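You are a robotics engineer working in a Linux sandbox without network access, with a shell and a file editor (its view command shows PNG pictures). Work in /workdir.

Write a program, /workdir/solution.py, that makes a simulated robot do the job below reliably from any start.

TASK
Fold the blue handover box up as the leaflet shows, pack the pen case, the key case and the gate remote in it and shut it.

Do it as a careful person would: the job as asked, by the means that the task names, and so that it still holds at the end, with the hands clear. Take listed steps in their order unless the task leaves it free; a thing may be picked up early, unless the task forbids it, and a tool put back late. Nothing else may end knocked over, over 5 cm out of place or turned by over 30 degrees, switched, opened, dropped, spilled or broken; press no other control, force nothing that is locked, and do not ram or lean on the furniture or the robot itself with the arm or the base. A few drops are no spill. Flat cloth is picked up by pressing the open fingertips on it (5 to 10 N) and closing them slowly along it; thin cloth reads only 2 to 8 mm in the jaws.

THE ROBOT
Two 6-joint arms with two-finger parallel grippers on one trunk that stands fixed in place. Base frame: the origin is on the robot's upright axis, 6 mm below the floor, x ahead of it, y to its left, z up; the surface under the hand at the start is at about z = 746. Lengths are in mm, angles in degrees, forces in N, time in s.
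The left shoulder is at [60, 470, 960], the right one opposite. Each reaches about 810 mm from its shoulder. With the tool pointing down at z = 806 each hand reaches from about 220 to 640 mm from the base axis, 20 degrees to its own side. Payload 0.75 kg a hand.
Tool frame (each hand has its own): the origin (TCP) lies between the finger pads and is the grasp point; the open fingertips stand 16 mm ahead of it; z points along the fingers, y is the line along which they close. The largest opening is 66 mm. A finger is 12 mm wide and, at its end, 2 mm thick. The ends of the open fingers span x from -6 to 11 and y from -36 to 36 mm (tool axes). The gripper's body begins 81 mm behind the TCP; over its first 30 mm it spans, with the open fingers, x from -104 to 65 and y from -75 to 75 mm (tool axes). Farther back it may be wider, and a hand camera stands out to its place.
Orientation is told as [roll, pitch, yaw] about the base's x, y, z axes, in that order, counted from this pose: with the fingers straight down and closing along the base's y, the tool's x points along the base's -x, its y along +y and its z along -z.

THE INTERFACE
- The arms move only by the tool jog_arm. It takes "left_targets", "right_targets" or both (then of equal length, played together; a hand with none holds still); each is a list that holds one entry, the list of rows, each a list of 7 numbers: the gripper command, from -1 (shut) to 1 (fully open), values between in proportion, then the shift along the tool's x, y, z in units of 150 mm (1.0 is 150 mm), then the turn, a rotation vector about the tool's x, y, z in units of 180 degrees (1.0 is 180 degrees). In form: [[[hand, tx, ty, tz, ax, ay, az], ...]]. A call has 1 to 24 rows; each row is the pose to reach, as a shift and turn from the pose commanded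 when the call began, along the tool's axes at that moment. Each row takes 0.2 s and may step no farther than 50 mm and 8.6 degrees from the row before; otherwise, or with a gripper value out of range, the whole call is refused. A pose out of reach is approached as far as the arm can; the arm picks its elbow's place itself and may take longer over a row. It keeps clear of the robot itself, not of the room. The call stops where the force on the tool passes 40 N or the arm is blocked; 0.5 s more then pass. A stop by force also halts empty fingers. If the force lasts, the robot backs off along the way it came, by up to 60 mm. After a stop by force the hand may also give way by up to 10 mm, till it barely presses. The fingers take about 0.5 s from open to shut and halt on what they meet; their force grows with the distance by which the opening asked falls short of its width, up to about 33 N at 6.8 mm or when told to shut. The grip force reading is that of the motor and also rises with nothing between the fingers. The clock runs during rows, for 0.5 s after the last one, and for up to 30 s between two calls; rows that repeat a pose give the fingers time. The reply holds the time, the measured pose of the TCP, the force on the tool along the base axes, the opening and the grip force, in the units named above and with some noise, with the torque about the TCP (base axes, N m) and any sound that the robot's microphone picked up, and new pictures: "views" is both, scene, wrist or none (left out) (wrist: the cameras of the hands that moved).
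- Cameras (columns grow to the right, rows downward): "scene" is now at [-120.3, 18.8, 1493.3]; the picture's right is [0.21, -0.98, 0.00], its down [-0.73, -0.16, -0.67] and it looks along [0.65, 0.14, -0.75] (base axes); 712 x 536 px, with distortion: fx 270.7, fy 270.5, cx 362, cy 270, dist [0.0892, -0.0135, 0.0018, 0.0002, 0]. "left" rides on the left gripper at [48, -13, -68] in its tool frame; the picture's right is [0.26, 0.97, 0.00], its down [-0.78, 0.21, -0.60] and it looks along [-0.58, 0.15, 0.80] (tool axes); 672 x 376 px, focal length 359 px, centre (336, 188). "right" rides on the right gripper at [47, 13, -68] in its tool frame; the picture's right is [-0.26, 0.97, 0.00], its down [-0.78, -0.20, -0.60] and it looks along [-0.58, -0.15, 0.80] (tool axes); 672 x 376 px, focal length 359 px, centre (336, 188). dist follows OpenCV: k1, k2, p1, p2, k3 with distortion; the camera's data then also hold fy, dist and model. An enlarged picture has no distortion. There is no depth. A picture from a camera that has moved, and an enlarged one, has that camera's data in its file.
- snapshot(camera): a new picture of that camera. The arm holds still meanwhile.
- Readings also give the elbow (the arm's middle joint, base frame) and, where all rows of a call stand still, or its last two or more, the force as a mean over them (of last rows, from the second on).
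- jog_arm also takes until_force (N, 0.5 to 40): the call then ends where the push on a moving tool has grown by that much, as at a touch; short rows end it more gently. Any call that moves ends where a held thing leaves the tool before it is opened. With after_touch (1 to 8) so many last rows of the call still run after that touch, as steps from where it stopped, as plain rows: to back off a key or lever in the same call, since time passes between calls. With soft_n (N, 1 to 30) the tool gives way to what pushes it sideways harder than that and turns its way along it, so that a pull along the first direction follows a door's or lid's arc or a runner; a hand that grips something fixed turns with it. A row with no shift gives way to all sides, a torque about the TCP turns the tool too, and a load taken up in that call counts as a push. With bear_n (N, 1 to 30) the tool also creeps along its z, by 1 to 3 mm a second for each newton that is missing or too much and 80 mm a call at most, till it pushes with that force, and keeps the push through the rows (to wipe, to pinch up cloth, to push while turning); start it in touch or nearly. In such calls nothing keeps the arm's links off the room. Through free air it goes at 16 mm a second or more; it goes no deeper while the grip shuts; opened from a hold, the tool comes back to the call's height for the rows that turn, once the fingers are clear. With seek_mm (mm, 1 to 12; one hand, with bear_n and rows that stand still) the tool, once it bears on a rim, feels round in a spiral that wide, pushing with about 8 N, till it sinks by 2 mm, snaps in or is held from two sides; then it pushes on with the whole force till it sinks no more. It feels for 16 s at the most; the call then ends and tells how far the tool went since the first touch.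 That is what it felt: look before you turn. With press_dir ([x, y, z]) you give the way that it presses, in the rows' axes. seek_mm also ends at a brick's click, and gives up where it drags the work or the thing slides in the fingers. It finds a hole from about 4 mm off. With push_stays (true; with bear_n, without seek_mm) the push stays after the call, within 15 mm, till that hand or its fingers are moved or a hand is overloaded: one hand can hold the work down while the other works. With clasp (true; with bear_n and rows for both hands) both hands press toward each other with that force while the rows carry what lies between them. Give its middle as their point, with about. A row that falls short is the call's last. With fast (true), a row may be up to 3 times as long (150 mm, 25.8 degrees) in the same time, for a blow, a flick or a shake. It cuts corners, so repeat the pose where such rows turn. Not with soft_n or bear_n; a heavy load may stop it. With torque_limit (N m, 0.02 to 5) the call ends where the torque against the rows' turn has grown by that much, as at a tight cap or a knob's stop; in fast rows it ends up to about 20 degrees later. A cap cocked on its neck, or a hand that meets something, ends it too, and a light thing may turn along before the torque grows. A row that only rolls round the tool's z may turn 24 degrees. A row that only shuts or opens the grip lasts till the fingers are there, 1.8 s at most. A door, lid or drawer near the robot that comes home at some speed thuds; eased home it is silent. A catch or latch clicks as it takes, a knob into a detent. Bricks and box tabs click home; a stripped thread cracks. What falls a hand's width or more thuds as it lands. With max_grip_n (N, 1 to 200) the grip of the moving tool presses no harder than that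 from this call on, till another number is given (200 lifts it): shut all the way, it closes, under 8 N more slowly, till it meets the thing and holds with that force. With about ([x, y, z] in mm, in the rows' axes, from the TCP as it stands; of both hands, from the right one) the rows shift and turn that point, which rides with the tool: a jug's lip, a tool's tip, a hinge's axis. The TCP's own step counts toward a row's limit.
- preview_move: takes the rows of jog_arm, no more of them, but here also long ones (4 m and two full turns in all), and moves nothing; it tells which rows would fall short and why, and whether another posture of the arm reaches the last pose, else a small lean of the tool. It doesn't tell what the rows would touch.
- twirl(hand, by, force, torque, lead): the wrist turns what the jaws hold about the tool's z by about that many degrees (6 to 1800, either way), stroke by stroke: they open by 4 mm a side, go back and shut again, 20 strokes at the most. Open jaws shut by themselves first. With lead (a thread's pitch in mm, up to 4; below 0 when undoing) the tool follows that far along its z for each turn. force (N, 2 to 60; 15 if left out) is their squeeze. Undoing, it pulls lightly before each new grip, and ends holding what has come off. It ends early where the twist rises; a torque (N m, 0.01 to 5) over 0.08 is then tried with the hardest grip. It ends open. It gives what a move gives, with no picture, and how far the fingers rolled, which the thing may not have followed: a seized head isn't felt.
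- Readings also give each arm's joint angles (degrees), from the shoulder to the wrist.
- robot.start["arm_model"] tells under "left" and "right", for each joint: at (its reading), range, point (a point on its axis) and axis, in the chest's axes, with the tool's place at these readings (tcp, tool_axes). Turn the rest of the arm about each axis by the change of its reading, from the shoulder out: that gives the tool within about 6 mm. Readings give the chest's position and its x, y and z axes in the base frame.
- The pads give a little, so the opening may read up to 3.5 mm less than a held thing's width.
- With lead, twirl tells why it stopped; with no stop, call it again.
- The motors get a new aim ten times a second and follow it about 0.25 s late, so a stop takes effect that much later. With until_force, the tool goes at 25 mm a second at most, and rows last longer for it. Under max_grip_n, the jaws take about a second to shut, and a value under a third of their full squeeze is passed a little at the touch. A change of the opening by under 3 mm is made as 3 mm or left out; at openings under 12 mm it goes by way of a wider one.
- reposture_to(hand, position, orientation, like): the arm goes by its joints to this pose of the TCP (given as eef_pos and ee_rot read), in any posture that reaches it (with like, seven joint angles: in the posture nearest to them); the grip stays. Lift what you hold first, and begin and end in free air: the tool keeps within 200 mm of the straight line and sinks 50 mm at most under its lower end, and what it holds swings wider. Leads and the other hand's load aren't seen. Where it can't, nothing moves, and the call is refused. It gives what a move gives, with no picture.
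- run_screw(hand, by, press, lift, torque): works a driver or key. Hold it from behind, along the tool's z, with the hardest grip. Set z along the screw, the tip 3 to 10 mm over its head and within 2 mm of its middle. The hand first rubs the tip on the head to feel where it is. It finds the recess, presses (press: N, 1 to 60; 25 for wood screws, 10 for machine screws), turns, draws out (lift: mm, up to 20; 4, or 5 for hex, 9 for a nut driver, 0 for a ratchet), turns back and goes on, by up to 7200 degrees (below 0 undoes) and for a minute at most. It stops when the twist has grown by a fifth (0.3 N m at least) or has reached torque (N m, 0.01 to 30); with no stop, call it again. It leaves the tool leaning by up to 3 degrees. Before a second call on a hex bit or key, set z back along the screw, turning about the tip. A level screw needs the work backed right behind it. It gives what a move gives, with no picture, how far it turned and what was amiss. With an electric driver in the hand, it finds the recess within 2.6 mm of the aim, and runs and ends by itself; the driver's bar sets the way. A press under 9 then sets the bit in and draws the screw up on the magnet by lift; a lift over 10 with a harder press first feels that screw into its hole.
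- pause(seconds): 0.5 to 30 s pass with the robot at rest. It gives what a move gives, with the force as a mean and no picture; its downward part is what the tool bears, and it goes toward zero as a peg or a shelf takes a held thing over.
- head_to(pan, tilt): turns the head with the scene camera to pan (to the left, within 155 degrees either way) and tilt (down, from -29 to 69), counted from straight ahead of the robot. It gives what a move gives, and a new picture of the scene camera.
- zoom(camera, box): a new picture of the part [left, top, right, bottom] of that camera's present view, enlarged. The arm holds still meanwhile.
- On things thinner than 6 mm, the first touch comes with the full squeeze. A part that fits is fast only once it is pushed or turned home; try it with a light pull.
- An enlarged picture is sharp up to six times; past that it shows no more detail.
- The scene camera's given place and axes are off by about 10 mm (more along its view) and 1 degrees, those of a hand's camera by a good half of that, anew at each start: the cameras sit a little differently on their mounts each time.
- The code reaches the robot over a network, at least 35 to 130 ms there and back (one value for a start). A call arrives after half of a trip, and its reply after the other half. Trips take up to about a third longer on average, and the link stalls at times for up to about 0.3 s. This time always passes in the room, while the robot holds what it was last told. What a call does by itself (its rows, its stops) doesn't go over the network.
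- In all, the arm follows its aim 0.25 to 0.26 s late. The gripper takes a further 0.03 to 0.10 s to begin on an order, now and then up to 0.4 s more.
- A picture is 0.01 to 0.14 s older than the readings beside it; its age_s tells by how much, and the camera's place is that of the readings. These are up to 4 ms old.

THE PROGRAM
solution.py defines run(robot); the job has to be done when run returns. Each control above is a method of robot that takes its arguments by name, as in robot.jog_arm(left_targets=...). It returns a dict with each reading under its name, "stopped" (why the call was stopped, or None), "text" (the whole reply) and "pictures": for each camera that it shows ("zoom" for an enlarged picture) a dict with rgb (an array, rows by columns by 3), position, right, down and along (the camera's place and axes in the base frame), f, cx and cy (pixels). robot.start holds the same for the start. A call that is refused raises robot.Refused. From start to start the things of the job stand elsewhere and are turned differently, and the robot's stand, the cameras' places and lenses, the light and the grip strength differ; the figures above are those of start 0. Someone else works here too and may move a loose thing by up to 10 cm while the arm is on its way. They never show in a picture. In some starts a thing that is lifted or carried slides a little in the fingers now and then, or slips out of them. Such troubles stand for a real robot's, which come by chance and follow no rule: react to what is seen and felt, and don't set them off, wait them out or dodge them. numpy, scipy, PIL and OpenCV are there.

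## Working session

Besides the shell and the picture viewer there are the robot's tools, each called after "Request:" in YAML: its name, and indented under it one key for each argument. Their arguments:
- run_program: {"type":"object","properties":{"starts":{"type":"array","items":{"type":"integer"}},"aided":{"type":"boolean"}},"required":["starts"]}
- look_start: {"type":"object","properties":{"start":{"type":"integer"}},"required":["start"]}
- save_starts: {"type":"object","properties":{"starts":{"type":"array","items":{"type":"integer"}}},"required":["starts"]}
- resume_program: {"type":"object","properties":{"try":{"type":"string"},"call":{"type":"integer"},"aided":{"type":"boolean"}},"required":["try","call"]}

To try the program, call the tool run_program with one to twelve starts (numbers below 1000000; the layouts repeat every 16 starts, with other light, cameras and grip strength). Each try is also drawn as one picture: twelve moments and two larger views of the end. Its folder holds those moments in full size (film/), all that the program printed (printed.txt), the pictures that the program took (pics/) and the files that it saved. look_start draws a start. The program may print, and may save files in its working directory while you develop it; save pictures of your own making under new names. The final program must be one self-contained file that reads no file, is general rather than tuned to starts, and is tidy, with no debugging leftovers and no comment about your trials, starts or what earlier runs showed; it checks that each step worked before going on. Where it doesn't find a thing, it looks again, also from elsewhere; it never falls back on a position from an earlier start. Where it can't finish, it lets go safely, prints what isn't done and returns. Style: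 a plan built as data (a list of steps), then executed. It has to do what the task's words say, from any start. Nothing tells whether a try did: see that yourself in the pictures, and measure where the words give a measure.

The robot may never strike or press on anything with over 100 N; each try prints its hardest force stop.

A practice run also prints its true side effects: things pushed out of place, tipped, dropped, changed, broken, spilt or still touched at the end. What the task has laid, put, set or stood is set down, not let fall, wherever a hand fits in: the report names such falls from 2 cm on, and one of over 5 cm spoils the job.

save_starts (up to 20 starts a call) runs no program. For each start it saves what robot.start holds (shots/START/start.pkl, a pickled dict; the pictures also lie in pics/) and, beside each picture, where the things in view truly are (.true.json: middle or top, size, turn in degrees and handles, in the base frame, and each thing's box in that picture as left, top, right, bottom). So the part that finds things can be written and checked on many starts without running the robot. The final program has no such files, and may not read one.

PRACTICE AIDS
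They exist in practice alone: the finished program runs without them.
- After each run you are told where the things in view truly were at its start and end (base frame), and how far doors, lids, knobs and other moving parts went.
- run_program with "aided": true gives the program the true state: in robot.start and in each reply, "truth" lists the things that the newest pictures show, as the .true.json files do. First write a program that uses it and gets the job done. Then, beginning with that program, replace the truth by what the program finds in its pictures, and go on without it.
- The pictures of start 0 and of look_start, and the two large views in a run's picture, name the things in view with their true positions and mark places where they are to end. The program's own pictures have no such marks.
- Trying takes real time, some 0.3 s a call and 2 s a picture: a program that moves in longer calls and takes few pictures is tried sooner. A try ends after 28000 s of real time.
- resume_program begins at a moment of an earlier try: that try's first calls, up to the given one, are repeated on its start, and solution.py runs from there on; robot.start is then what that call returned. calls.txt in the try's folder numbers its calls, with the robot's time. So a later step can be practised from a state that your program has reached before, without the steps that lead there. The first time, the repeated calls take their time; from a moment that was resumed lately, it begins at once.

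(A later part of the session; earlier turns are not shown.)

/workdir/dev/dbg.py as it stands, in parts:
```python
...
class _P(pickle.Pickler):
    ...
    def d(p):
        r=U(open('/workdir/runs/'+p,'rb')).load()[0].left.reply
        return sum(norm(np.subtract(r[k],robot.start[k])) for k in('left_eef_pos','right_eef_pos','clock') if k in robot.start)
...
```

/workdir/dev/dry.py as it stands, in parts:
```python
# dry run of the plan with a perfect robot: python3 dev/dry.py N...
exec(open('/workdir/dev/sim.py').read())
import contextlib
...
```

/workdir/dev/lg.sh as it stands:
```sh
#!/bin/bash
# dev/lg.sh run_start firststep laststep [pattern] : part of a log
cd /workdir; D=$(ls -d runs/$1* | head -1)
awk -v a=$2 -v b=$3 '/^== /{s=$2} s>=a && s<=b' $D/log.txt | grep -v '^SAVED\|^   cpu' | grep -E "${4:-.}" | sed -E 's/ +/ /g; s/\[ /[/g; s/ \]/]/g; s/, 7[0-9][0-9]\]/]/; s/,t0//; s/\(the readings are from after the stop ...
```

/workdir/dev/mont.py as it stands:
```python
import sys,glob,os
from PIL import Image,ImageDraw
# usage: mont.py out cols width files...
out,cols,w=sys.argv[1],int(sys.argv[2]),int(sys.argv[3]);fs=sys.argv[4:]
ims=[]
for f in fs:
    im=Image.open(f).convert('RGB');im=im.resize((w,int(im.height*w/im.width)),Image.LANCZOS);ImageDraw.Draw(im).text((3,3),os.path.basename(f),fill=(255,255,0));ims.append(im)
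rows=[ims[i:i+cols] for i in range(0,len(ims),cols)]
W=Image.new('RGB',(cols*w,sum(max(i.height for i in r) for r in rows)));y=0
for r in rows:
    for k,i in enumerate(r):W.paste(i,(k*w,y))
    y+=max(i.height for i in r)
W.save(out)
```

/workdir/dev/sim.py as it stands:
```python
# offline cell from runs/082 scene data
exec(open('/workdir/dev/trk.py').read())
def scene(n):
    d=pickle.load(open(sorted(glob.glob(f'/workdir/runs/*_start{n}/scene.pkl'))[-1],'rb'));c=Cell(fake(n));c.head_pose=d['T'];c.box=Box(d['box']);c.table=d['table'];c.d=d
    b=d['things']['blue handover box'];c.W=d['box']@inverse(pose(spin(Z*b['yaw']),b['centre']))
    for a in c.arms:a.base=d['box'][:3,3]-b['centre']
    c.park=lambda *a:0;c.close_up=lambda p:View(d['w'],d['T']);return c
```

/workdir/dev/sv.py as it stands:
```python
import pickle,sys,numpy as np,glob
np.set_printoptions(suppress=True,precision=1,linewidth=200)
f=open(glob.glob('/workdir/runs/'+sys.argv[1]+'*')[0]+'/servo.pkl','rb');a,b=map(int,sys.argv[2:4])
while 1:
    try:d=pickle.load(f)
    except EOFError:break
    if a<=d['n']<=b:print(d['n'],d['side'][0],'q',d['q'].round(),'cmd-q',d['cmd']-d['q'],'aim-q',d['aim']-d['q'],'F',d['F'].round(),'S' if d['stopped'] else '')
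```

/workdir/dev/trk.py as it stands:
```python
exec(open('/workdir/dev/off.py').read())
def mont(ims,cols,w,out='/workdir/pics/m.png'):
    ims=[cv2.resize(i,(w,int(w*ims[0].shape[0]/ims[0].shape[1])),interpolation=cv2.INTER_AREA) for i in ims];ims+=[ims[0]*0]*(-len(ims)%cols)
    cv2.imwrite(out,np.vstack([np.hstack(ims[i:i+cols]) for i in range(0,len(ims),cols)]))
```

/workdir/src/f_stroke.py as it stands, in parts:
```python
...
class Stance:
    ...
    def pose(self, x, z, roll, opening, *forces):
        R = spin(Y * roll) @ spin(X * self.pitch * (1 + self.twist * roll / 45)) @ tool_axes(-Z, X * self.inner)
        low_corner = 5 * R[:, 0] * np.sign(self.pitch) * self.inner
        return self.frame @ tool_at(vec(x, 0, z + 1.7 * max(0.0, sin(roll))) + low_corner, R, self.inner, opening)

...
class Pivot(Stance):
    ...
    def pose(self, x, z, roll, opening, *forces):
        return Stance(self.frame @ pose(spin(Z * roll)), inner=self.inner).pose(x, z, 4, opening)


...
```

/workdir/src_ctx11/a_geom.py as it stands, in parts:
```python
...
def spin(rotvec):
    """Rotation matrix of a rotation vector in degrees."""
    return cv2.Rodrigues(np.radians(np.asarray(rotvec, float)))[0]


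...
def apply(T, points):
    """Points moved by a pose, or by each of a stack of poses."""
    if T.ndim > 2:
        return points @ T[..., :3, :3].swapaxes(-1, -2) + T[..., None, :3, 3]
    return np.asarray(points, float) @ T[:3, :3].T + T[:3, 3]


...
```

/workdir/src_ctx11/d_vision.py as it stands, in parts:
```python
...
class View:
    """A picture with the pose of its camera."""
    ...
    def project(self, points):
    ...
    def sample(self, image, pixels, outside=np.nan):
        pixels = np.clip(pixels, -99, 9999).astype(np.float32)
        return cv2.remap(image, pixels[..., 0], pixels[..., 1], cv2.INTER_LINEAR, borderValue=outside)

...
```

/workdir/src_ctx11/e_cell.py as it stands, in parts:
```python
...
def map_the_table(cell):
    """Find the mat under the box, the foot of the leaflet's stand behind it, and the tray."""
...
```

```bash
cd /workdir; BOX=1 dev/lg.sh 088_start1 8 10 | cut -c1-170 | head -40;  BOX=1 dev/lg.sh 088_start6 12 15 | cut -c1-170 | head -90
```

```text
== 8 turn in the left back ear
[225] look 534/607 [432. 178.] 58 L=84.7(85.4) LB=-7.8(-7.8)
 ear plan 13 82 40 11.4
 stroke left 0 1 0 0.0
[233] pressed 4.4 tip [-54.1 81.6 2.1] F [-0.4 -1.5 11.5] w 65.9 0.0 box[426, 183],59 B=-0.2
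[235] swept tip [-54.9 87.4 2.1] F [1. 7. 14.2] w 3.2 1.7 box[421, 180],57 L=91.7 LB=77.4
[238] look FAILED 375/436 [437. 177.] 58 L=85.2(86.1) LB=44.0(43.9)
[240] look 552/605 [437. 177.] 58 L=85.4 LB=44.1
 ear plan 65 142 40 9.1
 stroke left 0 1 0 0.0
[248] pressed 9.4 tip [-70.5 42.8 2.1] F [1.4 0. 13.9] w 65.9 0.0 box[431, 182],58 L=86.1 LB=43.9
[250] swept tip [-69.4 45.3 2.1] F [2.1 5.3 17.4] w 3.6 4.4 box[431, 178],56 L=75.0 LB=134.0
[253] look 330/361 [440. 169.] 57 L=74.4(74.9) LB=80.0(79.2)
 ear plan 87 152 50 14.0
 stroke left 0 1 0 0.0
[256] pressed 53.8 tip [-73.1 30. 2.1] F [0.8 1.1 19.6] w 65.9 0.2 box[435, 174],57 LB=79.2
[258] swept tip [-71.1 33. 2.4] F [3.1 8. 21.2] w 4.3 5.3 box[435, 171],55 L=74.1 LB=146.9
[261] look 375/398 [442. 159.] 55 L=72.4(72.6) LB=88.0(87.4)
== 9 turn in the left front ear
[262] look 364/401 [442. 159.] 55 L=72.6(72.6) LF=-6.2(-7.4)
 ear plan 8 76 40 6.1
 plan 0.7 [442. 189.] 25 [0.0, 0.1]
 stroke left -20.0 1 0 0.0
[267] clamp tip [-92.2 -15.6 24.8] F [-1.8 -5.5 -0.1] w 2.2 32.9 box[437, 165],56 L=92.0
[272] look 394/572 [443. 190.] 25 L=73.0(86.3)
 stroke left 0 1 0 0.2
[280] pressed 4.4 tip [-54.9 -83.2 2.4] F [1.1 -2.6 18.3] w 65.9 0.1 box[437, 195],26 L=86.2
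[282] swept tip [-57.6 -83.1 2.6] F [0.5 -5.5 9.8] w 3.2 2.0 box[434, 195],26 L=91.4 LF=76.3
[285] look 506/541 [442. 192.] 25 L=85.7(86.4) LF=43.9(43.3)
 ear plan 65 136 40 10.8
 stroke left 0 1 0 0.0
[289] pressed 9.5 tip [-66. -46.3 2.3] F [-0.4 3.2 21.5] w 65.9 0.1 box[436, 197],26 L=86.4 LF=43.3
[291] swept tip [-65.4 -46. 2.2] F [2.2 -2.8 12.1] w 2.9 1.0 box[436, 196],26 LF=135.4
[294] look 496/529 [438. 193.] 25 L=84.2(85.1) LF=81.6(80.0)
== 10 turn in the right front ear
[295] look FAILED 503/529 [438. 193.] 25 R=85.4(84.5) RF=-15.0(-4.1)
[298] look 636/659 [438. 193.] 25 R=85.2 RF=-4.0
 ear plan 17 86 40 11.5
 plan 0.9 [408. 208.] 55 [0.0, 0.2]
 stroke left -20.0 1 0 0.0
== 12 set the right side upright again
[411] look 511/558 [364. 231.] 43 R=74.6(74.1)
 stroke left 8.0 -1 0 0.3
[416] clamp tip [91.6 -17.3 25.4] F [1.2 -2.5 0.5] w 1.9 32.8 box[365, 240],44 R=92.0
[420] look 549/613 [367. 228.] 43 R=86.6(86.2)
== 13 raise the front wall
[421] look 542/615 [367. 228.] 43 F=0.2(-0.1)
 plan 1.1 [367. 243.] 3 [0.3, 0.0]
 stroke left -8.0 1 0 0.3
[429] clamp tip [-91.9 -14.2 22.7] F [-0.3 -0.8 3.2] w 1.9 32.9 box[369, 240],44 L=92.0
[431] look 334/414 [367. 243.] 4 L=75.1(92.0)
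 stroke right 0 1 0 0.0
[443] under tip [-55.4 -167.7 16.9] F [0.1 0.3 -4.] w 66.0 0.2 box[367, 256],4 F=10.3 T=5.8 I=5.0
[446] up tip [-47.2 -115.7 80.6] F [-4. -8.4 1.6] w 66.0 0.1 box[368, 256],4 R=84.6 LF=88.8 RF=84.7 F=59.4 T=7.0 I=6.1
[449] look 290/380 [367. 245.] 4 L=74.9(92.0) F=33.6(31.8)
== 14 crease the front wall's top
[450] look 286/382 [368. 245.] 4 L=74.9(92.0) F=27.2(31.8) T=30.6(1.3) I=-22.0(1.3)
 plan 8.5 [398. 200.] 34 [0.3, 0.4, 6.9]
[457] look 378/530 [399. 197.] 33 L=75.4(86.1) F=25.7(31.5) T=30.9(1.3) I=-21.8(1.3)
 stroke left -15 -1 0 0.4
[466] look 419/564 [405. 200.] 33 L=75.6(86.0) RF=83.8(83.6) F=24.7(31.2) T=31.4(1.3) I=-21.6(1.3)
 stroke right -33 1 0.6 6.9
[475] bent tip [-53.9 -125.8 4.7] F [2.6 -1.3 6.7] w 3.8 20.9 box[405, 212],33 L=86.0 R=86.1 LF=86.5 F=-0.0 T=80.9 I=24.0
[479] look 428/566 [405. 201.] 33 L=76.2(86.0) F=5.9(8.7) T=35.0(46.3) I=31.4(15.5)
== 15 roll the inner wall over into its slots
[480] look 429/566 [405. 201.] 33 L=76.6(86.0) F=5.6(8.7) T=38.0(46.3) I=28.4(15.5)
[484] look 452/590 [405. 201.] 33 L=76.8(86.0) T=38.0(46.3) I=28.1(15.5)
 plan 3.0 [390. 171.] 23 [0.3, 0.4, 1.7]
 stroke left -8.0 1 0 0.3
[492] clamp tip [-92.1 -15.8 22.8] F [-0.4 3.2 2.9] w 1.9 33.0 box[407, 213],33 L=91.7
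[497] look 378/530 [391. 174.] 24 L=77.0(86.1) T=38.5(46.2) I=28.2(15.5)
 stroke left -15 -1 0 0.4
[503] look 438/583 [396. 177.] 23 L=77.2(86.0) T=38.6(46.2) I=28.0(15.4)
 stroke right -42 1 0.65 2.7
[508] rolled -145,48 x0.0 tip [-26.8 -148.9 47.5] F [-5.5 -2.9 1.5] w 19.2 0.0 box[397, 188],24 L=86.0 R=87.8 RB=91.8
[509] rolled -129,58 x0.6 tip [-33.1 -124.2 56.3] F [-3.7 -4.1 1.2] w 39.6 0.0 box[397, 188],24 F=23.4 T=57.8 I=17.6
[510] rolled -111,64 x-0.1 tip [-32.5 -106.5 60.9] F [-6. -4.2 1.9] w 53.3 0.1 box[396, 188],24 F=32.5 T=67.3 I=20.9
[511] rolled -85,64 x-0.8 tip [-32.3 -84.1 61.1] F [-6.3 -4.9 2.9] w 61.9 0.1 box[396, 188],24 R=86.8 F=46.8 T=76.5 I=23.5
[512] rolled -74,66 x-0.9 tip [-31.3 -74.5 63.9] F [-8.6 -6.6 3.9] w 43.0 1.9 box[396, 188],24 F=51.1 T=75.5 I=25.1
[513] rolled -59,72 x-0.9 tip [-29.4 -57.9 71.8] F [-6.5 -6.9 2.8] w 46.6 1.4 box[396, 189],24 R=85.4 RF=87.0 RB=90.5 F=71.3 T=60.9 I=20.7
[514] rolled -50,72 x-1.0 tip [-29. -49.7 72.5] F [-7.4 -6.7 3.4] w 49.9 1.6 box[396, 189],24 LF=88.0 RF=88.0 F=78.2 T=57.5 I=19.5
[515] rolled -44,70 x-1.1 tip [-29.1 -45.4 71.5] F [-5.9 -7.4 4.3] w 53.3 1.1 box[396, 189],24 F=80.2 T=58.5
[516] rolled -40,54 x-0.9 tip [-32.3 -40.5 51.7] F [-5.1 -3.5 6.8] w 50.6 1.4 box[396, 189],24 R=86.4 LF=90.2 RF=90.3 T=70.1 I=35.5
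[517] rolled -39,43 x-0.8 tip [-32.6 -42.3 37.6] F [-3.7 -2.5 6.6] w 45.8 2.3 box[396, 189],24 L=89.5 R=89.6 LF=89.1 RF=89.2 RB=92.4 F=83.1 T=74.9 I=50.3
[518] rolled -43,33 x-0.3 tip [-35.2 -46.5 24.3] F [-4.4 -3.6 5.] w 40.8 1.1 box[396, 189],24 F=87.4 T=84.4 I=59.1
[519] rolled -52,23 x0.2 tip [-37.9 -48.9 17.8] F [-3.1 -3. 3.3] w 30.2 0.7 box[396, 189],24 F=88.5 T=94.0 I=57.1
[520] rolled -64,17 x-0.3 tip [-37.3 -56. 15.] F [-5. -1.1 4.2] w 21.6 31.3 box[397, 189],24 I=67.2
[521] rolled -73,16 x-1.5 tip [-37.3 -62.6 16.4] F [-3.1 -0.6 6.5] w 15.4 20.4 box[397, 189],24 L=88.1 T=75.6 I=94.5
[522] clamp tip [-36.6 -72.7 16.2] F [-6.5 -1.5 11.1] w 9.6 21.3 box[397, 189],24 LF=90.0 F=89.9 T=69.4 I=109.0
[524] rocked 8 tip [-36.9 -73. 19.1] F [-2.8 -4.5 11.5] w 8.2 32.6 box[396, 188],23 RB=89.2 T=63.4 I=116.4
[525] rocked 14 tip [-39.1 -73.4 16.6] F [-3.5 -4.3 16.3] w 8.4 32.5 box[396, 186],22 R=90.9 RB=87.3
[526] rocked 20 tip [-39.8 -74.1 12.8] F [-1.7 -3.5 21.1] w 8.4 33.0 box[396, 185],21 T=65.7 I=114.2
[529] opened tip [-39.4 -74. 13.5] F [1.5 1.2 -0.2] w 26.4 1.0 box[396, 185],21 R=89.3 F=88.9 I=100.1
[537] top tip [-29.9 -71.3 55.] F [9.5 5.2 28.3] w 0.0 25.5 box[396, 185],21 L=90.4 R=90.4 LF=87.7 RF=87.7 F=52.0 T=50.7 I=70.9
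[546] look 415/495 [396. 174.] 21 L=85.6(87.2) F=54.6(51.0) T=30.7(50.6) I=92.5(67.0)
While trying to roll the inner wall over into its slots: the front wall has not locked
[547] trouble tip [-10.1 32.6 69.1] F [0.8 -1.4 -4.] w 0.0 26.1 box[396, 185],21 L=87.2 R=87.5 RF=85.3 F=51.0 I=67.0
[553] look 520/596 [396. 174.] 21 F=54.0 T=34.6 I=88.5
 plan 1.2 [381. 114.] 11 [0.0, 0.0, 0.0]
 stroke left -8.0 1 0 0.3
[564] clamp tip [-92.8 -15.5 23.6] F [1. -1.2 3.] w 1.9 33.6 box[397, 186],21 L=92.0 LF=89.3
[569] look 380/426 [380. 117.] 11 T=34.4(50.6) I=88.1(66.9)
 stroke left 0 -1 0 0.0
[575] look 384/444 [380. 117.] 11 T=34.3(50.6) I=87.6(66.9)
 stroke right -25 1 1 0.0
[582] rolled -145,48 x0.0 tip [-13. -145.6 48.3] F [-3.8 -2.6 0.9] w 20.2 0.1 box[381, 128],12 L=87.0 LF=87.0
[583] rolled -129,58 x0.1 tip [-21.1 -120.4 57.9] F [-2.5 -1.4 1.5] w 40.1 0.0 box[381, 128],12 
[584] rolled -111,64 x-1.4 tip [-19.7 -107.2 62.4] F [-4.9 -3. 2.1] w 53.5 0.0 box[381, 128],12 
[585] rolled -85,64 x-2.2 tip [-19.2 -84.2 61.3] F [-4.7 -2.9 1.4] w 62.4 0.2 box[381, 128],12 
[586] rolled -74,66 x-2.4 tip [-17.9 -73.1 62.5] F [-5.7 -4.3 1.6] w 41.3 0.2 box[381, 128],12 F=54.7 I=65.7
[587] rolled -59,72 x-2.6 tip [-15.2 -60.6 69.2] F [-4.5 -5.1 2.4] w 44.6 0.5 box[381, 128],12 R=86.4 RF=87.1 F=69.3 T=49.0 I=64.4
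[588] rolled -50,72 x-2.3 tip [-13.2 -49.1 72.2] F [-1.8 -3.3 2.] w 51.1 0.6 box[381, 128],12 LF=88.1 RF=88.1 F=77.6
[589] rolled -44,70 x-2.5 tip [-12.8 -46.8 69.7] F [-3.6 -6.1 2.6] w 54.2 0.6 box[381, 128],12 L=86.1 F=75.7
[590] rolled -40,54 x-1.8 tip [-14.8 -46.6 47.2] F [-5.4 -4.5 9.8] w 51.6 1.6 box[381, 128],12 L=89.9 R=89.8 LF=89.3 RF=89.0 F=69.3 T=45.6 I=74.8
[591] rolled -39,43 x-0.4 tip [-14.8 -43.1 42.3] F [-4.5 -5.8 11.4] w 45.4 5.8 box[381, 128],12 L=91.6 R=91.5 LF=94.7 RF=94.5 F=75.5 T=38.3 I=85.1
[592] rolled -43,33 x0.5 tip [-14.4 -43.4 38.4] F [-6.7 -9.6 14.2] w 41.5 10.6 box[381, 128],12 R=90.5 RF=89.1 F=79.7 T=22.4 I=104.3
[593] rolled -52,23 x0.6 tip [-14.4 -45.1 34.4] F [-3.7 -6.5 12.5] w 36.0 27.1 box[381, 128],12 R=88.9 F=85.0 T=6.9 I=123.3
 TXT 594 stopped in row 2 (right hand): the held thing left the tool
[596] rolled -64,17 x-0.9 tip [-19.6 -65.2 13.3] F [-5. -5.5 2.5] w 18.0 0.4 box[382, 125],12 L=88.8 LF=89.6 F=89.3 T=60.5 I=108.5
[597] rolled -73,16 x-0.8 tip [-19.4 -71.9 12.9] F [-1.1 0.2 1.2] w 10.1 2.7 box[382, 125],12 T=64.1 I=114.4
[598] clamp tip [-19.4 -77.4 12.9] F [-3. -4.5 0.5] w 8.2 27.6 box[382, 125],12 F=90.2
[600] rocked 8 tip [-21.5 -77.4 11.3] F [-0.8 -2.3 5.] w 8.2 26.5 box[381, 125],12 
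[601] rocked 14 tip [-22.8 -77.4 8.3] F [0.8 -2.2 8.9] w 8.2 27.2 box[381, 125],12 T=65.6
[602] rocked 20 tip [-25.6 -77.5 4.4] F [1.3 -0.1 13.9] w 8.4 27.5 box[380, 124],12 T=67.6 I=112.4
[605] opened tip [-26. -77.1 4.6] F [-0.4 -0.7 1.4] w 26.4 0.8 box[380, 124],12 F=89.1 T=64.4 I=104.2
[613] top tip [-16.4 -73. 54.4] F [6.2 4.1 24.5] w 0.0 26.0 box[380, 124],12 L=90.4 R=90.4 LF=87.5 RF=87.5 F=49.4 T=39.9 I=82.8
[624] look 452/513 [378. 112.] 11 F=49.1(49.2) T=41.3(36.8) I=67.8(70.1)
While trying to roll the inner wall over into its slots: the front wall has not locked
[625] trouble tip [4.4 38.4 65.7] F [0.2 0.2 -4.3] w 0.0 25.3 box[380, 124],12 L=86.1 R=86.1 LF=86.5 RF=83.8 T=36.8 I=70.1
[631] look 567/640 [378. 112.] 11 F=46.5 T=62.7 I=47.0
```

```bash
cd /workdir && for s in 2 5 7 8 10 14; do echo "##### $s"; BOX=1 dev/lg.sh 088_start$s 14 15 'bent|stroke right|rolled -(52|64|73)|clamp tip \[-?[0-5]|rocked|opened|top tip|TXT' | cut -c1-170; done; BOX=1 dev/lg.sh 088_start1 10 10 | cut -c1-170 | head -20
```

```text
##### 2
 stroke right -25 1 0 0.0
[426] bent tip [-2. -127.9 4.1] F [-0.3 -2.1 6.2] w 3.6 31.3 box[379, 122],29 L=86.3 R=86.7 LF=79.0 RB=88.1 F=0.5 T=81.1 I=28.3
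 stroke right -25 1 0.65 0.4
[444] rolled -52,23 x0.8 tip [-23.2 -51.6 17.9] F [-5.6 -2.4 5.4] w 28.8 1.8 box[379, 123],29 F=88.5 T=94.0 I=57.8
[445] rolled -64,17 x0.7 tip [-22.8 -57.7 15.7] F [-8.5 -3.6 5.9] w 21.8 21.6 box[379, 123],29 I=65.7
[446] rolled -73,16 x-0.3 tip [-22.2 -58.4 15.8] F [-6.8 -1.1 6.] w 21.4 32.4 box[379, 123],29 RB=89.0 I=67.4
[447] clamp tip [-22.2 -69.2 15.7] F [-5.7 -1.3 4.9] w 21.2 31.2 box[379, 123],29 T=92.4 I=68.9
[449] rocked 8 tip [-21.8 -74.7 12.9] F [-2.9 -3.5 6.8] w 8.4 24.5 box[379, 123],29 L=88.6 F=89.8 T=75.7 I=104.6
[450] rocked 14 tip [-23.3 -74.7 9.3] F [2. -1.4 8.9] w 8.4 24.6 box[379, 123],29 T=78.5 I=101.9
 TXT 451 heard: click, click
[451] rocked 20 tip [-25.7 -74.7 4.8] F [1.6 -0.4 13.4] w 8.4 24.2 box[379, 123],29 T=80.2 I=100.2
[454] opened tip [-25.8 -75. 5.] F [1.1 0.3 1.6] w 26.2 0.1 box[379, 123],29 I=99.1
[459] top tip [-18.5 -70.5 52.1] F [2.8 0.9 22.6] w 0.0 23.6 box[379, 123],29 T=91.2 I=88.0
##### 5
 stroke right -33 1 0 0.8
[408] bent tip [-6. -127. 6.6] F [1. -0.9 5.7] w 2.6 28.7 box[334, 168],46 L=86.4 R=86.9 LF=81.0 F=-0.0 T=78.3 I=29.5
 stroke right -42 1 1 0.5
[451] rolled -52,23 x1.3 tip [-22.5 -50.2 22.4] F [-3. -4.4 5.5] w 29.9 1.2 box[368, 167],17 F=88.5 T=96.3 I=51.4
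[452] rolled -64,17 x0.8 tip [-22.3 -57.4 19.3] F [-2.9 -3.3 5.] w 21.6 9.1 box[368, 168],17 I=63.1
[453] rolled -73,16 x-0.5 tip [-22.7 -57.8 19.3] F [1.9 4.2 2.1] w 20.9 30.2 box[368, 167],17 I=64.7
[454] clamp tip [-22.9 -68.4 18.9] F [1. 4. 2.9] w 20.7 30.0 box[367, 167],16 T=94.5 I=66.0
[456] rocked 8 tip [-22.4 -74. 18.2] F [-2.5 -5.2 7.3] w 8.6 28.3 box[367, 167],17 F=89.8 T=73.8 I=106.5
[457] rocked 14 tip [-22.8 -73.7 13.9] F [0.8 -2. 11.4] w 8.6 28.6 box[367, 167],17 T=79.8 I=100.7
 TXT 458 heard: click, click
[458] rocked 20 tip [-25.9 -74. 10.2] F [5.4 1.4 10.9] w 8.8 28.6 box[367, 167],16 T=80.8 I=99.7
[461] opened tip [-25.3 -74.2 10.6] F [-3.4 -4.1 1.6] w 26.4 0.0 box[366, 167],16 I=98.2
[466] top tip [-19.5 -70. 53.] F [6.1 3.7 28.3] w 0.0 25.1 box[366, 167],16 T=86.2 I=92.9
##### 7
 stroke right -25 1 0 0.1
[444] bent tip [-3.5 -128.3 4.1] F [-0.2 -2.7 7.] w 3.8 24.9 box[375, 120],23 L=87.0 R=88.6 LF=86.1 RB=92.0 F=0.7 T=78.0 I=29.2
 stroke right -25 1 1 0.0
[463] rolled -52,23 x0.6 tip [-21.2 -52. 17.7] F [-5.1 -3.8 4.] w 29.0 1.6 box[375, 120],23 F=88.4 T=89.7 I=62.5
[464] rolled -64,17 x0.5 tip [-21.2 -58.2 14.9] F [-3. -2. 4.] w 21.8 15.3 box[375, 120],23 T=93.6 I=67.1
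[465] rolled -73,16 x-0.4 tip [-21.2 -58.8 15.] F [-1.6 0.4 3.4] w 21.4 24.0 box[375, 120],23 I=68.5
[466] clamp tip [-21.3 -69.6 14.7] F [-2.2 0.3 4.2] w 21.1 23.5 box[375, 120],23 T=91.9 I=69.6
[468] rocked 8 tip [-21. -72.6 13.8] F [-5. -4.4 10.8] w 14.9 15.7 box[375, 120],23 T=74.6 I=96.2
[469] rocked 14 tip [-21.2 -75.6 8.8] F [-0.1 -3. 11.6] w 8.6 18.7 box[375, 120],23 F=89.8 T=75.8 I=104.5
 TXT 470 heard: click, click
[470] rocked 20 tip [-23.5 -75.6 3.8] F [1.3 -1.9 15.] w 8.6 19.1 box[375, 120],23 T=80.2 I=100.2
[473] opened tip [-23.5 -77.2 2.9] F [0.8 -0.2 2.9] w 25.4 0.1 box[375, 120],23 I=99.1
[477] top tip [-17. -71.7 52.1] F [7. 2.5 25.3] w 0.0 20.0 box[375, 120],23 T=93.2 I=86.0
##### 8
 stroke right -25 1 0.6 0.7
[380] bent tip [-3.2 -127.9 3.9] F [-1.2 -1.1 8.2] w 3.8 21.6 box[416, 106],27 L=86.7 R=86.3 LF=79.9 F=-0.0 T=80.2 I=25.6
 stroke right -25 1 0.65 0.4
 TXT 403 stopped in row 5 (right hand): the held thing left the tool
[405] rolled -52,23 x0.6 tip [-20.5 -50.6 22.] F [-7.7 -3.6 7.] w 30.1 2.2 box[415, 106],27 L=90.0 R=90.0 T=97.0 I=49.8
[406] rolled -64,17 x0.3 tip [-19.5 -58.6 18.6] F [-7.6 -4.2 5.7] w 21.2 13.1 box[415, 107],27 F=88.8 I=62.6
[407] rolled -73,16 x-0.4 tip [-19.6 -58.4 18.6] F [-1.8 1.1 4.7] w 21.1 25.6 box[415, 107],27 
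[408] clamp tip [-19.8 -69.1 18.4] F [-2.3 0.1 5.7] w 20.9 25.5 box[415, 107],27 T=95.8 I=64.1
[410] rocked 8 tip [-19.8 -72.4 18.9] F [-7.5 -5. 8.9] w 14.4 20.5 box[415, 107],27 R=89.0 T=75.3 I=95.0
[411] rocked 14 tip [-20.4 -72.7 16.8] F [-3.2 -2.9 10.4] w 13.1 18.3 box[415, 107],27 T=72.4 I=100.1
[412] rocked 20 tip [-21.7 -74.6 11.4] F [-1.8 -4. 15.3] w 8.5 21.9 box[415, 107],27 F=89.7 T=78.8 I=101.6
[415] opened tip [-21.5 -72.1 12.4] F [-2.6 -1.8 0.3] w 26.5 0.0 box[415, 107],27 T=79.8 I=99.3
 TXT 422 heard: click, click
[423] top tip [-17.5 -73.7 54.] F [6.6 2.2 22.7] w 0.0 18.0 box[415, 107],27 T=86.4 I=92.8
##### 10
 stroke right -33 1 0.6 1.2
[689] bent tip [-3.2 -128.8 5.5] F [0.3 -3.1 7.1] w 2.6 31.6 box[390, 131],13 L=86.6 LF=86.2 F=1.0 T=89.0 I=18.5
 stroke right -35 1 1 0.2
 TXT 710 stopped in row 4 (right hand): the held thing left the tool
[713] rolled -52,23 x0.7 tip [-22. -51.2 22.2] F [-2.2 -5.2 4.7] w 29.4 1.8 box[390, 131],13 F=88.4 T=94.4
[714] rolled -64,17 x0.5 tip [-21.9 -58.1 18.5] F [-6.1 -9.2 7.1] w 21.4 19.1 box[390, 131],13 T=96.3 I=63.4
[715] rolled -73,16 x-0.8 tip [-22.3 -59. 18.7] F [-0. -0.5 2.9] w 20.5 29.0 box[390, 131],13 T=92.6 I=68.6
[716] clamp tip [-22.4 -70. 18.7] F [-2. -2.4 3.4] w 19.1 25.4 box[390, 131],13 T=88.5 I=74.6
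[718] rocked 8 tip [-22.2 -74.7 16.] F [-0.4 -5.8 6.4] w 8.2 31.5 box[390, 131],13 R=88.5 F=89.8 T=74.5 I=105.8
[719] rocked 14 tip [-23.4 -74.9 12.5] F [3. -3.3 7.7] w 8.2 32.1 box[389, 131],13 T=76.9 I=103.5
 TXT 720 heard: click, click
[720] rocked 20 tip [-27.4 -74.8 7.9] F [1.7 -4.5 17.4] w 8.2 32.0 box[388, 131],12 T=80.3 I=100.2
[723] opened tip [-28.5 -72.9 8.1] F [-0.5 -1.6 1.6] w 26.4 0.0 box[388, 131],12 I=99.0
[731] top tip [-15.3 -75.1 55.3] F [10.7 9.8 29.6] w 0.0 23.3 box[388, 131],12 T=88.9 I=90.3
##### 14
 stroke right -25 1 0 0.0
[472] bent tip [-4.3 -128.3 3.7] F [-3.1 -4.9 10.3] w 3.1 27.1 box[464, 69],17 L=86.2 LF=86.2 F=-0.0 T=84.1 I=25.7 lid=-0.0
 stroke right -25 1 1 0.0
[491] rolled -52,23 x0.5 tip [-20.9 -52.1 19.] F [-3.9 -2.3 3.6] w 28.9 1.5 box[464, 69],17 F=88.5 T=94.8 I=55.9
[492] rolled -64,17 x0.5 tip [-21. -58.2 16.1] F [2.1 1.6 9.] w 21.8 20.8 box[464, 69],17 T=96.2 I=63.6
[493] rolled -73,16 x-0.5 tip [-21. -58.8 16.1] F [3.6 6. 8.2] w 21.4 32.1 box[463, 69],17 T=95.0 I=65.3
[494] clamp tip [-21.1 -69.5 15.9] F [3.2 4.7 7.2] w 21.1 30.7 box[463, 69],17 T=93.8 I=66.9
[496] rocked 8 tip [-20.7 -75.5 13.8] F [-4.4 -5.4 8.] w 8.6 23.9 box[463, 69],17 L=88.6 R=88.6 F=89.8 T=75.9 I=104.4
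[497] rocked 14 tip [-21.8 -75.5 10.1] F [0.8 -2.6 7.5] w 8.6 23.7 box[463, 69],17 T=78.6 I=101.8
 TXT 498 heard: click, click
[498] rocked 20 tip [-23.9 -75.7 5.2] F [1.4 -1.3 14.6] w 8.6 23.5 box[463, 69],17 T=80.2 I=100.2
[501] opened tip [-25.9 -77.1 3.1] F [-3.8 -2.4 2.5] w 26.5 0.4 box[463, 68],17 I=99.1
[506] top tip [-43.7 -56.9 24.5] F [7.4 10.1 11.3] w 0.0 22.8 box[463, 68],17 
== 10 turn in the right front ear
[295] look FAILED 503/529 [438. 193.] 25 R=85.4(84.5) RF=-15.0(-4.1)
[298] look 636/659 [438. 193.] 25 R=85.2 RF=-4.0
 ear plan 17 86 40 11.5
 plan 0.9 [408. 208.] 55 [0.0, 0.2]
 stroke left -20.0 1 0 0.0
[305] clamp tip [-90.8 -14.1 23.6] F [-1.7 3.2 2.1] w 2.2 33.2 box[434, 200],26 L=92.0
[310] look 163/322 [395. 226.] 61 
 stroke left 0 -1 0 0.0
[312] look FAILED 222/513 [398. 224.] 60 
While trying to turn in the right front ear: the box was moved
[313] trouble tip [87.6 -82.8 63.1] F [-0.8 4.1 1.2] w 65.9 0.1 box[406, 214],54,t10 L=86.5 B=-3.1
[319] look FAILED 269/580 [402. 219.] 58 R=84.5(84.4) RF=-12.7
[320] look FAILED 237/574 [396. 225.] 60 R=81.9(84.4) RF=-14.8
[322] look FAILED 231/627 [442. 198.] 60 R=82.1(84.4) RF=-14.5
While trying to turn in the right front ear: the box does not look as it should
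[323] trouble tip [220.5 269.9 314.4] F [3.6 -3.3 1.8] w 65.9 0.0 box[406, 213],54,t8 
[324] look FAILED 260/586 [411. 214.] 58 R=83.4(84.4) RF=-12.0
[325] look FAILED 230/626 [443. 198.] 60 R=82.2(84.4) RF=-14.7
[327] look FAILED 228/626 [443. 198.] 60 R=82.5(84.4) RF=-14.6
```

```bash
cd /workdir && python3 dev/sv.py 088_start6 519 530; echo; python3 dev/sv.py 088_start5 452 459; echo; python3 dev/sv.py 088_start14 494 512;  BOX=1 dev/lg.sh 088_start14 15 15 | tail -5
```

```text
519 r q [ 67.  59.  57. -34.  34.  67.] cmd-q [-0.3 -0.  -0.7 -0.6  0.6  0.2] aim-q [-0.5 -0.2 -0.8 -1.5  0.3  0.2] F [-2. -4.  3.] 
520 r q [ 69.  61.  56. -42.  37.  72.] cmd-q [-0.7 -0.2 -0.3 -0.7  0.2 -0.6] aim-q [-0.6 -0.2 -0.2 -1.5  0.1 -0.8] F [-4. -3.  4.] 
521 r q [ 69.  61.  56. -46.  38.  75.] cmd-q [-1.3 -0.   0.2 -1.8  0.1 -1.1] aim-q [-0.6  0.1 -0.  -2.3 -0.1 -1.2] F [-3. -2.  6.] 
522 r q [ 69.  61.  55. -46.  39.  75.] cmd-q [-1.3 -0.1  0.5 -1.2 -0.6 -1.2] aim-q [-0.6 -0.1  0.2 -1.8 -0.8 -1.3] F [-5. -4. 11.] 
524 r q [ 69.  60.  56. -45.  39.  74.] cmd-q [-0.1  0.9 -0.4  1.3  0.5  1.2] aim-q [ 0.1  0.6 -0.6 -0.7  0.4  1.4] F [-1. -5. 12.] 
525 r q [ 69.  60.  56. -44.  39.  74.] cmd-q [ 0.   1.4 -0.   1.5  0.5  1.3] aim-q [ 0.2  0.6 -0.6 -2.   0.2  1.5] F [-2. -5. 16.] 
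526 r q [ 69.  60.  56. -43.  39.  74.] cmd-q [0.2 2.3 0.4 2.2 0.8 1.3] aim-q [ 0.4  0.3 -0.5 -2.9  0.4  1.5] F [-0. -4. 21.] 
527 r q [ 69.  61.  56. -43.  39.  74.] cmd-q [ 0.1  0.8  0.5  0.5 -0.1  1.4] aim-q [ 0.3  0.1 -0.  -2.8 -0.3  1.6] F [-1. -4. 15.] 
528 r q [ 69.  61.  55. -42.  40.  72.] cmd-q [ 0.  -1.4 -0.4 -1.3 -0.3  1.2] aim-q [ 0.2  0.1  0.2 -1.3 -0.1  1.4] F [ 1.  2. -6.] 
529 r q [ 69.  61.  55. -42.  39.  73.] cmd-q [-0.  -1.4 -0.4 -1.  -0.2  0.8] aim-q [ 0.2  0.1  0.2 -0.9  0.   1. ] F [ 1.  2. -0.] 
530 r q [ 69.  56.  55. -44.  42.  68.] cmd-q [ 0.1 -2.5 -0.3 -0.6 -0.1  0.5] aim-q [ 0.3 -0.   0.4 -0.3  0.   0.8] F [ 1.  2. -4.] 

452 r q [ 71.  57.  61. -44.  42.  86.] cmd-q [-0.2  0.  -0.4 -0.4  0.4 -0.2] aim-q [-0.5  0.1 -0.1 -1.1  0.2 -0.6] F [-2. -4.  5.] 
453 r q [ 72.  58.  61. -49.  43.  90.] cmd-q [-1.  -0.   0.  -0.5  1.1 -1.2] aim-q [-0.7  0.1  0.2 -1.1  0.8 -1.6] F [1. 5. 2.] 
454 r q [ 72.  58.  61. -49.  43.  90.] cmd-q [-1.  -0.   0.  -0.4  1.  -1.3] aim-q [-0.7  0.1  0.1 -1.   0.7 -1.7] F [-0.  4.  3.] 
456 r q [ 71.  57.  61. -47.  44.  88.] cmd-q [ 0.3 -0.4 -0.3  0.3 -0.1  2.1] aim-q [ 0.5  0.3 -0.2 -1.6 -0.4  1.9] F [-1. -6.  7.] 
457 r q [ 71.  58.  61. -47.  43.  88.] cmd-q [0.4 0.3 0.2 1.6 0.6 1.6] aim-q [ 0.6 -0.  -0.2 -2.   0.2  1.4] F [ 1. -2. 11.] 
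458 r q [ 71.  58.  62. -46.  43.  88.] cmd-q [0.4 0.8 0.4 2.2 0.7 1.4] aim-q [ 0.6 -0.1 -0.4 -3.1  0.2  1.2] F [ 5.  3. 11.] 
459 r q [ 71.  58.  61. -46.  43.  88.] cmd-q [ 0.3 -0.2  0.3  0.2  0.1  1.7] aim-q [ 0.5 -0.3 -0.  -3.1 -0.2  1.5] F [2. 1. 6.] 

494 r q [ 54.  52.  65. -20.  43.  53.] cmd-q [-0.9 -0.1  0.1 -0.7  0.5 -1.2] aim-q [-0.7 -0.  -0.3 -0.7  0.4 -1.3] F [2. 5. 7.] 
496 r q [ 53.  52.  65. -20.  43.  52.] cmd-q [ 0.3  0.3 -0.4  1.2  0.2  0.4] aim-q [ 0.4  0.1 -0.5  0.1 -0.   0.6] F [-3. -6.  8.] 
497 r q [ 53.  52.  65. -19.  43.  52.] cmd-q [0.5 0.6 0.  1.1 0.7 0.6] aim-q [ 0.6 -0.2 -0.5 -0.8  0.2  0.8] F [ 2. -2.  8.] 
498 r q [ 53.  53.  65. -19.  43.  52.] cmd-q [0.5 1.2 0.  1.6 1.1 0.4] aim-q [ 0.6 -0.6 -0.7 -1.   0.4  0.6] F [ 2. -1. 15.] 
499 r q [ 53.  53.  65. -18.  43.  52.] cmd-q [ 0.5 -0.   0.2  0.4  0.3  0.6] aim-q [ 0.6 -0.7 -0.3 -1.3 -0.1  0.8] F [ 1. -1.  5.] 
500 r q [ 53.  53.  65. -18.  43.  52.] cmd-q [-0.  -0.4 -0.  -0.1  0.2  0.4] aim-q [ 0.1  0.1 -0.2 -0.2  0.3  0.6] F [0. 1. 2.] 
501 r q [ 53.  53.  65. -18.  43.  52.] cmd-q [-0.  -0.5 -0.1 -0.2 -0.3  0.3] aim-q [ 0.1 -0.  -0.3 -0.3 -0.1  0.5] F [-3. -3.  2.] 
502 r q [ 53.  48.  63. -18.  49.  49.] cmd-q [-0.  -2.3 -0.7 -0.3  0.1  0. ] aim-q [ 0.  -0.1  0.  -0.2  0.2  0.2] F [ 1.  2. -3.] 
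503 r q [ 53.  48.  62. -18.  49.  49.] cmd-q [ 0.3 -0.3 -1.  -0.4  0.1  0.2] aim-q [ 0.2  0.2 -0.2 -0.1  0.2  0.1] F [-4. -6.  1.] 
504 r q [ 54.  48.  62. -19.  49.  49.] cmd-q [ 0.2 -0.3 -1.2 -0.3  0.2  0.2] aim-q [-0.1  0.  -0.2  0.1  0.1  0. ] F [-4. -5.  1.] 
505 r q [ 55.  51.  64. -15.  48.  50.] cmd-q [-1.5  1.   0.9 -0.3  0.9  0.3] aim-q [-1.8 -2.1 -1.3 -3.4  0.1  0.1] F [ 4. 13. 12.] 
507 r q [ 55.  51.  64. -16.  48.  50.] cmd-q [-1.7 -0.6 -0.3 -0.8  0.4 -0.3] aim-q [-2.  -2.  -1.5 -2.7  0.1 -0.5] F [-5.  2.  1.] 
508 r q [ 57.  52.  64. -16.  48.  51.] cmd-q [-0.8 -1.6 -0.3 -0.6 -0.4 -0.1] aim-q [-1.1 -1.2 -0.3 -0.6  0.  -0.3] F [-2. -0. -2.] 
509 r q [ 54.  48.  61. -18.  51.  48.] cmd-q [-0.  -2.4 -0.4 -0.5 -0.3  0.3] aim-q [-0.1 -0.4  0.6 -0.1 -0.4  0.4] F [ 2.  1. -3.] 
510 r q [ 5. -1. 94. -4. 81.  6.] cmd-q [-0.2 -1.3 -0.   0.2  0.3 -0.3] aim-q [-0.1  0.  -0.2  0.   0.2 -0.1] F [6. 1. 1.] 
511 r q [-11. -19. 105.   0.  93.  -9.] cmd-q [-0.3 -1.  -0.1  0.2  0.2 -0.1] aim-q [-0.2 -0.1 -0.3  0.  -0.   0. ] F [ 4. -1.  2.] 
512 l q [-36.  40.  95. -42.  26. -14.] cmd-q [-0.6  0.6  0.7  0.8  0.1 -0.5] aim-q [ 0.2 -0.1  0.3 -0.8 -0.  -0.5] F [ 0.  1. 15.] 
 TXT 498 heard: click, click
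[498] rocked 20 tip [-23.9 -75.7 5.2] F [1.4 -1.3 14.6] w 8.6 23.5 box[463, 69],17 T=80.2 I=100.2
[501] opened tip [-25.9 -77.1 3.1] F [-3.8 -2.4 2.5] w 26.5 0.4 box[463, 68],17 I=99.1
[506] top tip [-43.7 -56.9 24.5] F [7.4 10.1 11.3] w 0.0 22.8 box[463, 68],17 
[515] look 474/517 [462. 55.] 16 R=90.2(88.7) RF=80.9(89.6) F=87.1(89.5) T=28.7(80.5) I=100.6(98.5)
```

```bash
cd /workdir && grep -E "^map|^stand|^calib" runs/088_start*/log.txt | cut -c1-200; rm -f pics/m.png; python3 dev/mont.py pics/m.png 2 640 runs/088_start1/my/0310.png runs/088_start1/my/0319.png $(ls runs/088_start7/my/*_item.png | sed -n '2,3p'); BOX=1 dev/lg.sh 088_start7 22 22 | head -14
```

```text
runs/088_start1/log.txt:map 0.3 [582.4 193.9] -36 0.53 [324.4 -82.1] 48
runs/088_start1/log.txt:stand 212.0 0
runs/088_start1/log.txt:calib left 7 7 [-0.7 -0.3  0.2  0.4 -0.1  4.9] [ 9.  -2.7  4.1] [1.  1.6 0.8 2.1 0.6 1.4 2.2]
runs/088_start1/log.txt:calib right 7 7 [-0.7  0.1  0.7 -1.4  0.8  6.6] [-0.6  3.8  7.9] [1.  6.1 2.1 0.8 3.3 4.  3. ]
runs/088_start10/log.txt:map 0.36 [511.1 220.4] 14 0.56 [ 529.1 -133.6] 108
runs/088_start10/log.txt:stand 184.0 0
runs/088_start10/log.txt:calib left 6 6 [-1.4 -0.1  0.4  2.3  0.6  2.5] [19.  -9.3 -1.4] [1.2 1.6 2.4 0.5 1.7 1. ]
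runs/088_start10/log.txt:calib right 7 7 [-1.7 -0.6  0.4  2.8  0.   2. ] [ 2.6 -7.7 -3.8] [1.2 1.6 1.3 0.8 1.6 0.8 2.6]
runs/088_start14/log.txt:map 0.41 [516.3 -26.4] -16 0.44 [ 327.3 -368.4] 78
runs/088_start14/log.txt:stand 198.09033569621067 -4
runs/088_start14/log.txt:calib left 7 7 [-0.5 -0.   0.1 -0.3  1.5 -0.7] [  8.3  -8.3 -13.9] [1.1 1.7 2.6 1.5 0.4 2.1 1.6]
runs/088_start14/log.txt:calib right 7 7 [-0.5 -0.3  0.2 -0.5  1.4 -2.9] [ -2.6  -6.  -14.5] [1.4 1.5 1.3 1.5 1.  3.  3.1]
runs/088_start2/log.txt:map 0.3 [425.7 197.3] 0 0.61 [ 341.7 -159.7] 84
runs/088_start2/log.txt:stand 208.52679759852245 -1
runs/088_start2/log.txt:calib left 7 7 [-0.6 -0.2  0.3  0.5 -1.3  1.9] [-9.9  4.8  9.1] [2.2 1.1 2.1 1.1 1.9 3.8 1.4]
runs/088_start2/log.txt:calib right 7 7 [ 0.7 -0.1  1.2 -5.5  0.3 -0.6] [-13.4  12.8  11.5] [1.2 1.3 1.1 1.9 1.2 2.4 2. ]
runs/088_start5/log.txt:map 0.28 [419.6 254.9] -2 0.46 [341.6 -99.1] 93
runs/088_start5/log.txt:stand 205.1701519611681 -2
runs/088_start5/log.txt:calib left 5 5 [-0.5  0.3 -0.4  1.9 -0.7  2.3] [ -1.2   4.1 -12.5] [1.2 1.4 0.8 1.8 4.6]
runs/088_start5/log.txt:calib right 7 7 [-0.6  0.7 -0.  -0.2  1.1 -1.8] [-1.2  9.  -7.9] [1.1 4.8 2.9 1.3 2.1 3.5 1.1]
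runs/088_start6/log.txt:map 0.22 [498.1 260.2] 0 0.61 [405.1 -96.8] 93
runs/088_start6/log.txt:stand 165.8650620320313 5
runs/088_start6/log.txt:calib left 7 7 [-1.4 -0.   0.2  4.2  2.8  3.8] [ 10.5 -13.9   7.4] [1.8 2.8 1.9 1.8 1.  5.9 2.5]
runs/088_start6/log.txt:calib right 7 7 [-1.4 -0.2  0.4  1.8  2.1  0.2] [-2.9 -7.9  8.9] [0.9 2.  3.1 1.2 1.6 2.2 2.6]
runs/088_start7/log.txt:map 0.36 [480.6  48.1] -2 0.63 [ 396.6 -314.9] 93
runs/088_start7/log.txt:stand 196.6660023117032 4
runs/088_start7/log.txt:calib left 7 7 [-1.  -0.1 -0.2  3.4 -0.8 -0.5] [ 2.   8.4 12.4] [1.7 2.3 1.5 2.  1.5 2.2 3.4]
runs/088_start7/log.txt:calib right 6 6 [-0.6 -0.6  0.4  2.5 -0.3  0.6] [ 9.4 11.  13.2] [0.7 1.5 1.4 1.  1.2 1.4]
runs/088_start8/log.txt:map 0.25 [503.4 254. ] 8 0.56 [ 536.4 -169. ] 99
runs/088_start8/log.txt:stand 176.0 0
runs/088_start8/log.txt:calib left 7 7 [-0.3  0.2 -0.   2.2  2.5 -2.7] [ 18.1 -14.9   3.5] [1.6 1.1 2.8 1.3 2.6 3.2 0.9]
runs/088_start8/log.txt:calib right 7 7 [ 0.4 -0.6  0.8 -1.6  1.2 -1.5] [15.5 -7.6  1.4] [1.  0.9 1.  1.9 1.1 1.6 2.4]
== 22 pack the pen case
[568] look 569/726 [385. 116.] -7 
[569] sight pen case scene -0.06
[570] sight pen case scene 0.84 [464.6 -308.9 757.8] -85 inbox [132.9 -411.6] true (array([464., -310., 767.]), -85.0)
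 plan 1.3 [355. -4.] -7 [0.0, 0.0]
 stroke right -30 1 0 0.0
[577] clamp tip [-5.8 -76.4 16.9] F [-1. -5.1 2.6] w 8.4 24.4 box[377, 103],-8 I=88.4
[582] look 477/593 [356. -2.] -7 
[585] look 560/707 [356. -3.] -7 
[586] sight pen case scene -0.06
[587] sight pen case scene 0.89 [464.6 -308.9 757.8] -85 inbox [147.4 -289.] true (array([464., -310., 767.]), -85.0)
 transfer 0 1 0.0 right 0
[591] sight pen case right 0.76 [461.1 -288.9 757.8] -85 inbox [141.4 -269.6] true (array([464., -310., 767.]), -85.0)
While trying to pack the pen case: the pen case was moved
```

View /workdir/pics/m.png

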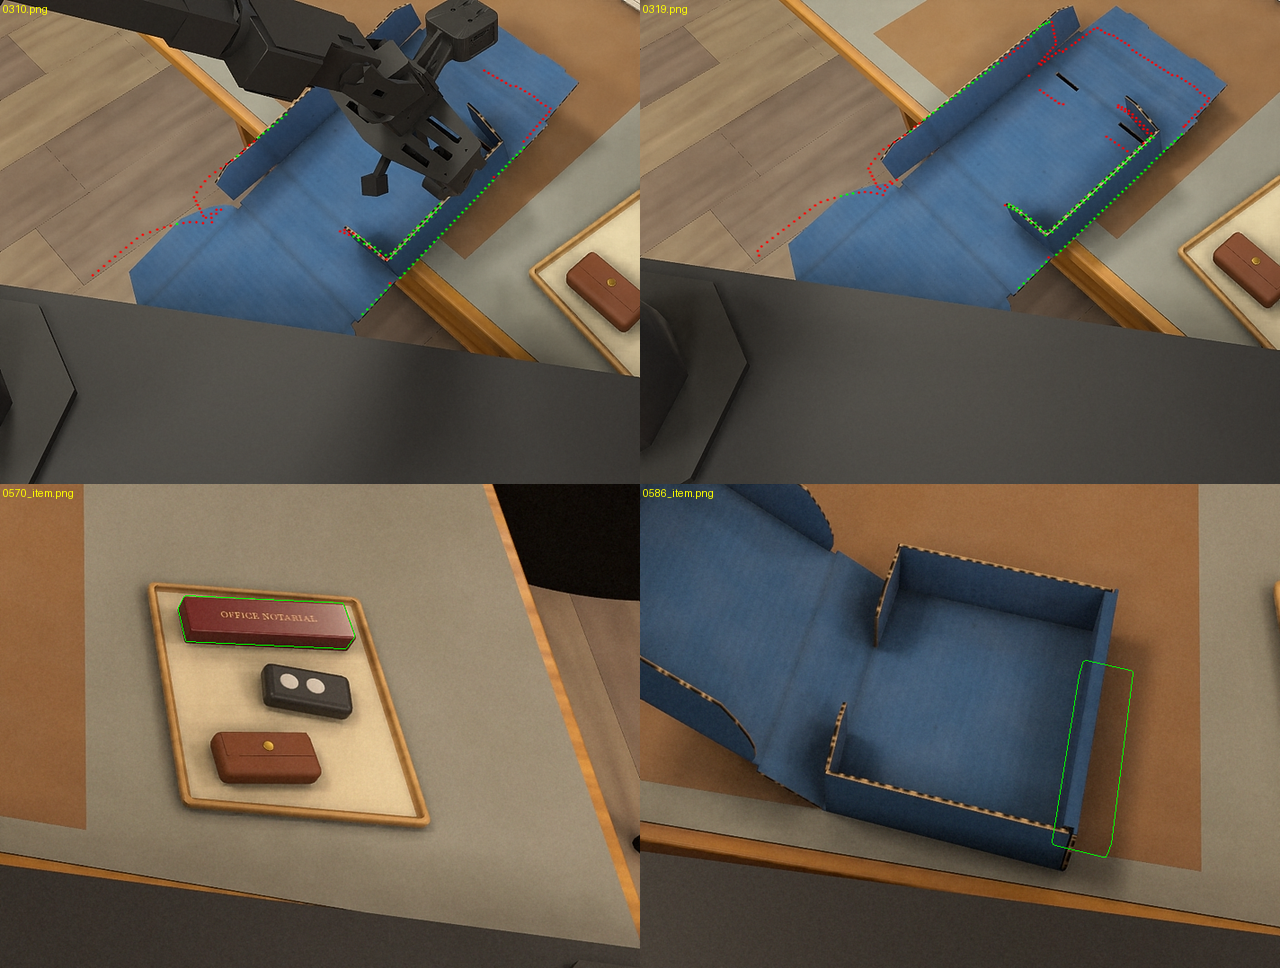

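```bash
cd /workdir && cat > /tmp/l6.py <<'E'
exec(open('/workdir/dev/sim.py').read())
import contextlib
ims=[]
for n in (1,6,10,8,3):
    c=scene(n)
    buf=io.StringIO()
    with contextlib.redirect_stdout(buf):map_the_table(c)
    t=buf.getvalue().replace('[',' ').replace(']',' ').split();print(n,t)
    mat=pose(spin(Z*float(t[4])),(float(t[2]),float(t[3]),c.table))
    v=View(c.d['w'],c.head_pose)
    g=np.insert(np.mgrid[300:-340:-1.6,420:-420:-1.6].transpose(1,2,0),2,0,axis=2)
    im=v.sample(v.rgb,v.project(apply(mat,g)),0)[...,::-1].astype(np.uint8).copy()
    P=lambda x,y:(int((420-y)/1.6),int((300-x)/1.6))
    cv2.rectangle(im,P(210,210),P(-210,-210),(0,255,0),1);cv2.line(im,P(-232,420),P(-232,-420),(0,0,255),1)
    ims.append(im)
ims.append(cv2.resize(cv2.imread('/workdir/runs/088_start7/my/0591_item.png'),ims[0].shape[1::-1]))
cv2.imwrite('/workdir/pics/m2.png',np.vstack([np.hstack(ims[:3]),np.hstack(ims[3:])]))
E
python3 /tmp/l6.py
```

```text
1 ['map', '0.3', '582.3', '193.8', '-36', '0.56', '324.3', '-82.2', '48', 'stand', '212.0', '0']
6 ['map', '0.22', '498.1', '260.1', '0', '0.6', '405.1', '-96.9', '93', 'stand', '166.2136850030219', '5']
10 ['map', '0.36', '506.', '215.3', '16', '0.53', '530.', '-135.7', '108', 'stand', '187.96868182338622', '-3']
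8 ['map', '0.25', '503.3', '254.', '8', '0.55', '536.3', '-169.', '99', 'stand', '175.94356386477457', '2']
3 ['map', '0.34', '426.2', '159.1', '0', '0.63', '375.2', '-200.9', '90', 'stand', '205.78398008138132', '-1']
```

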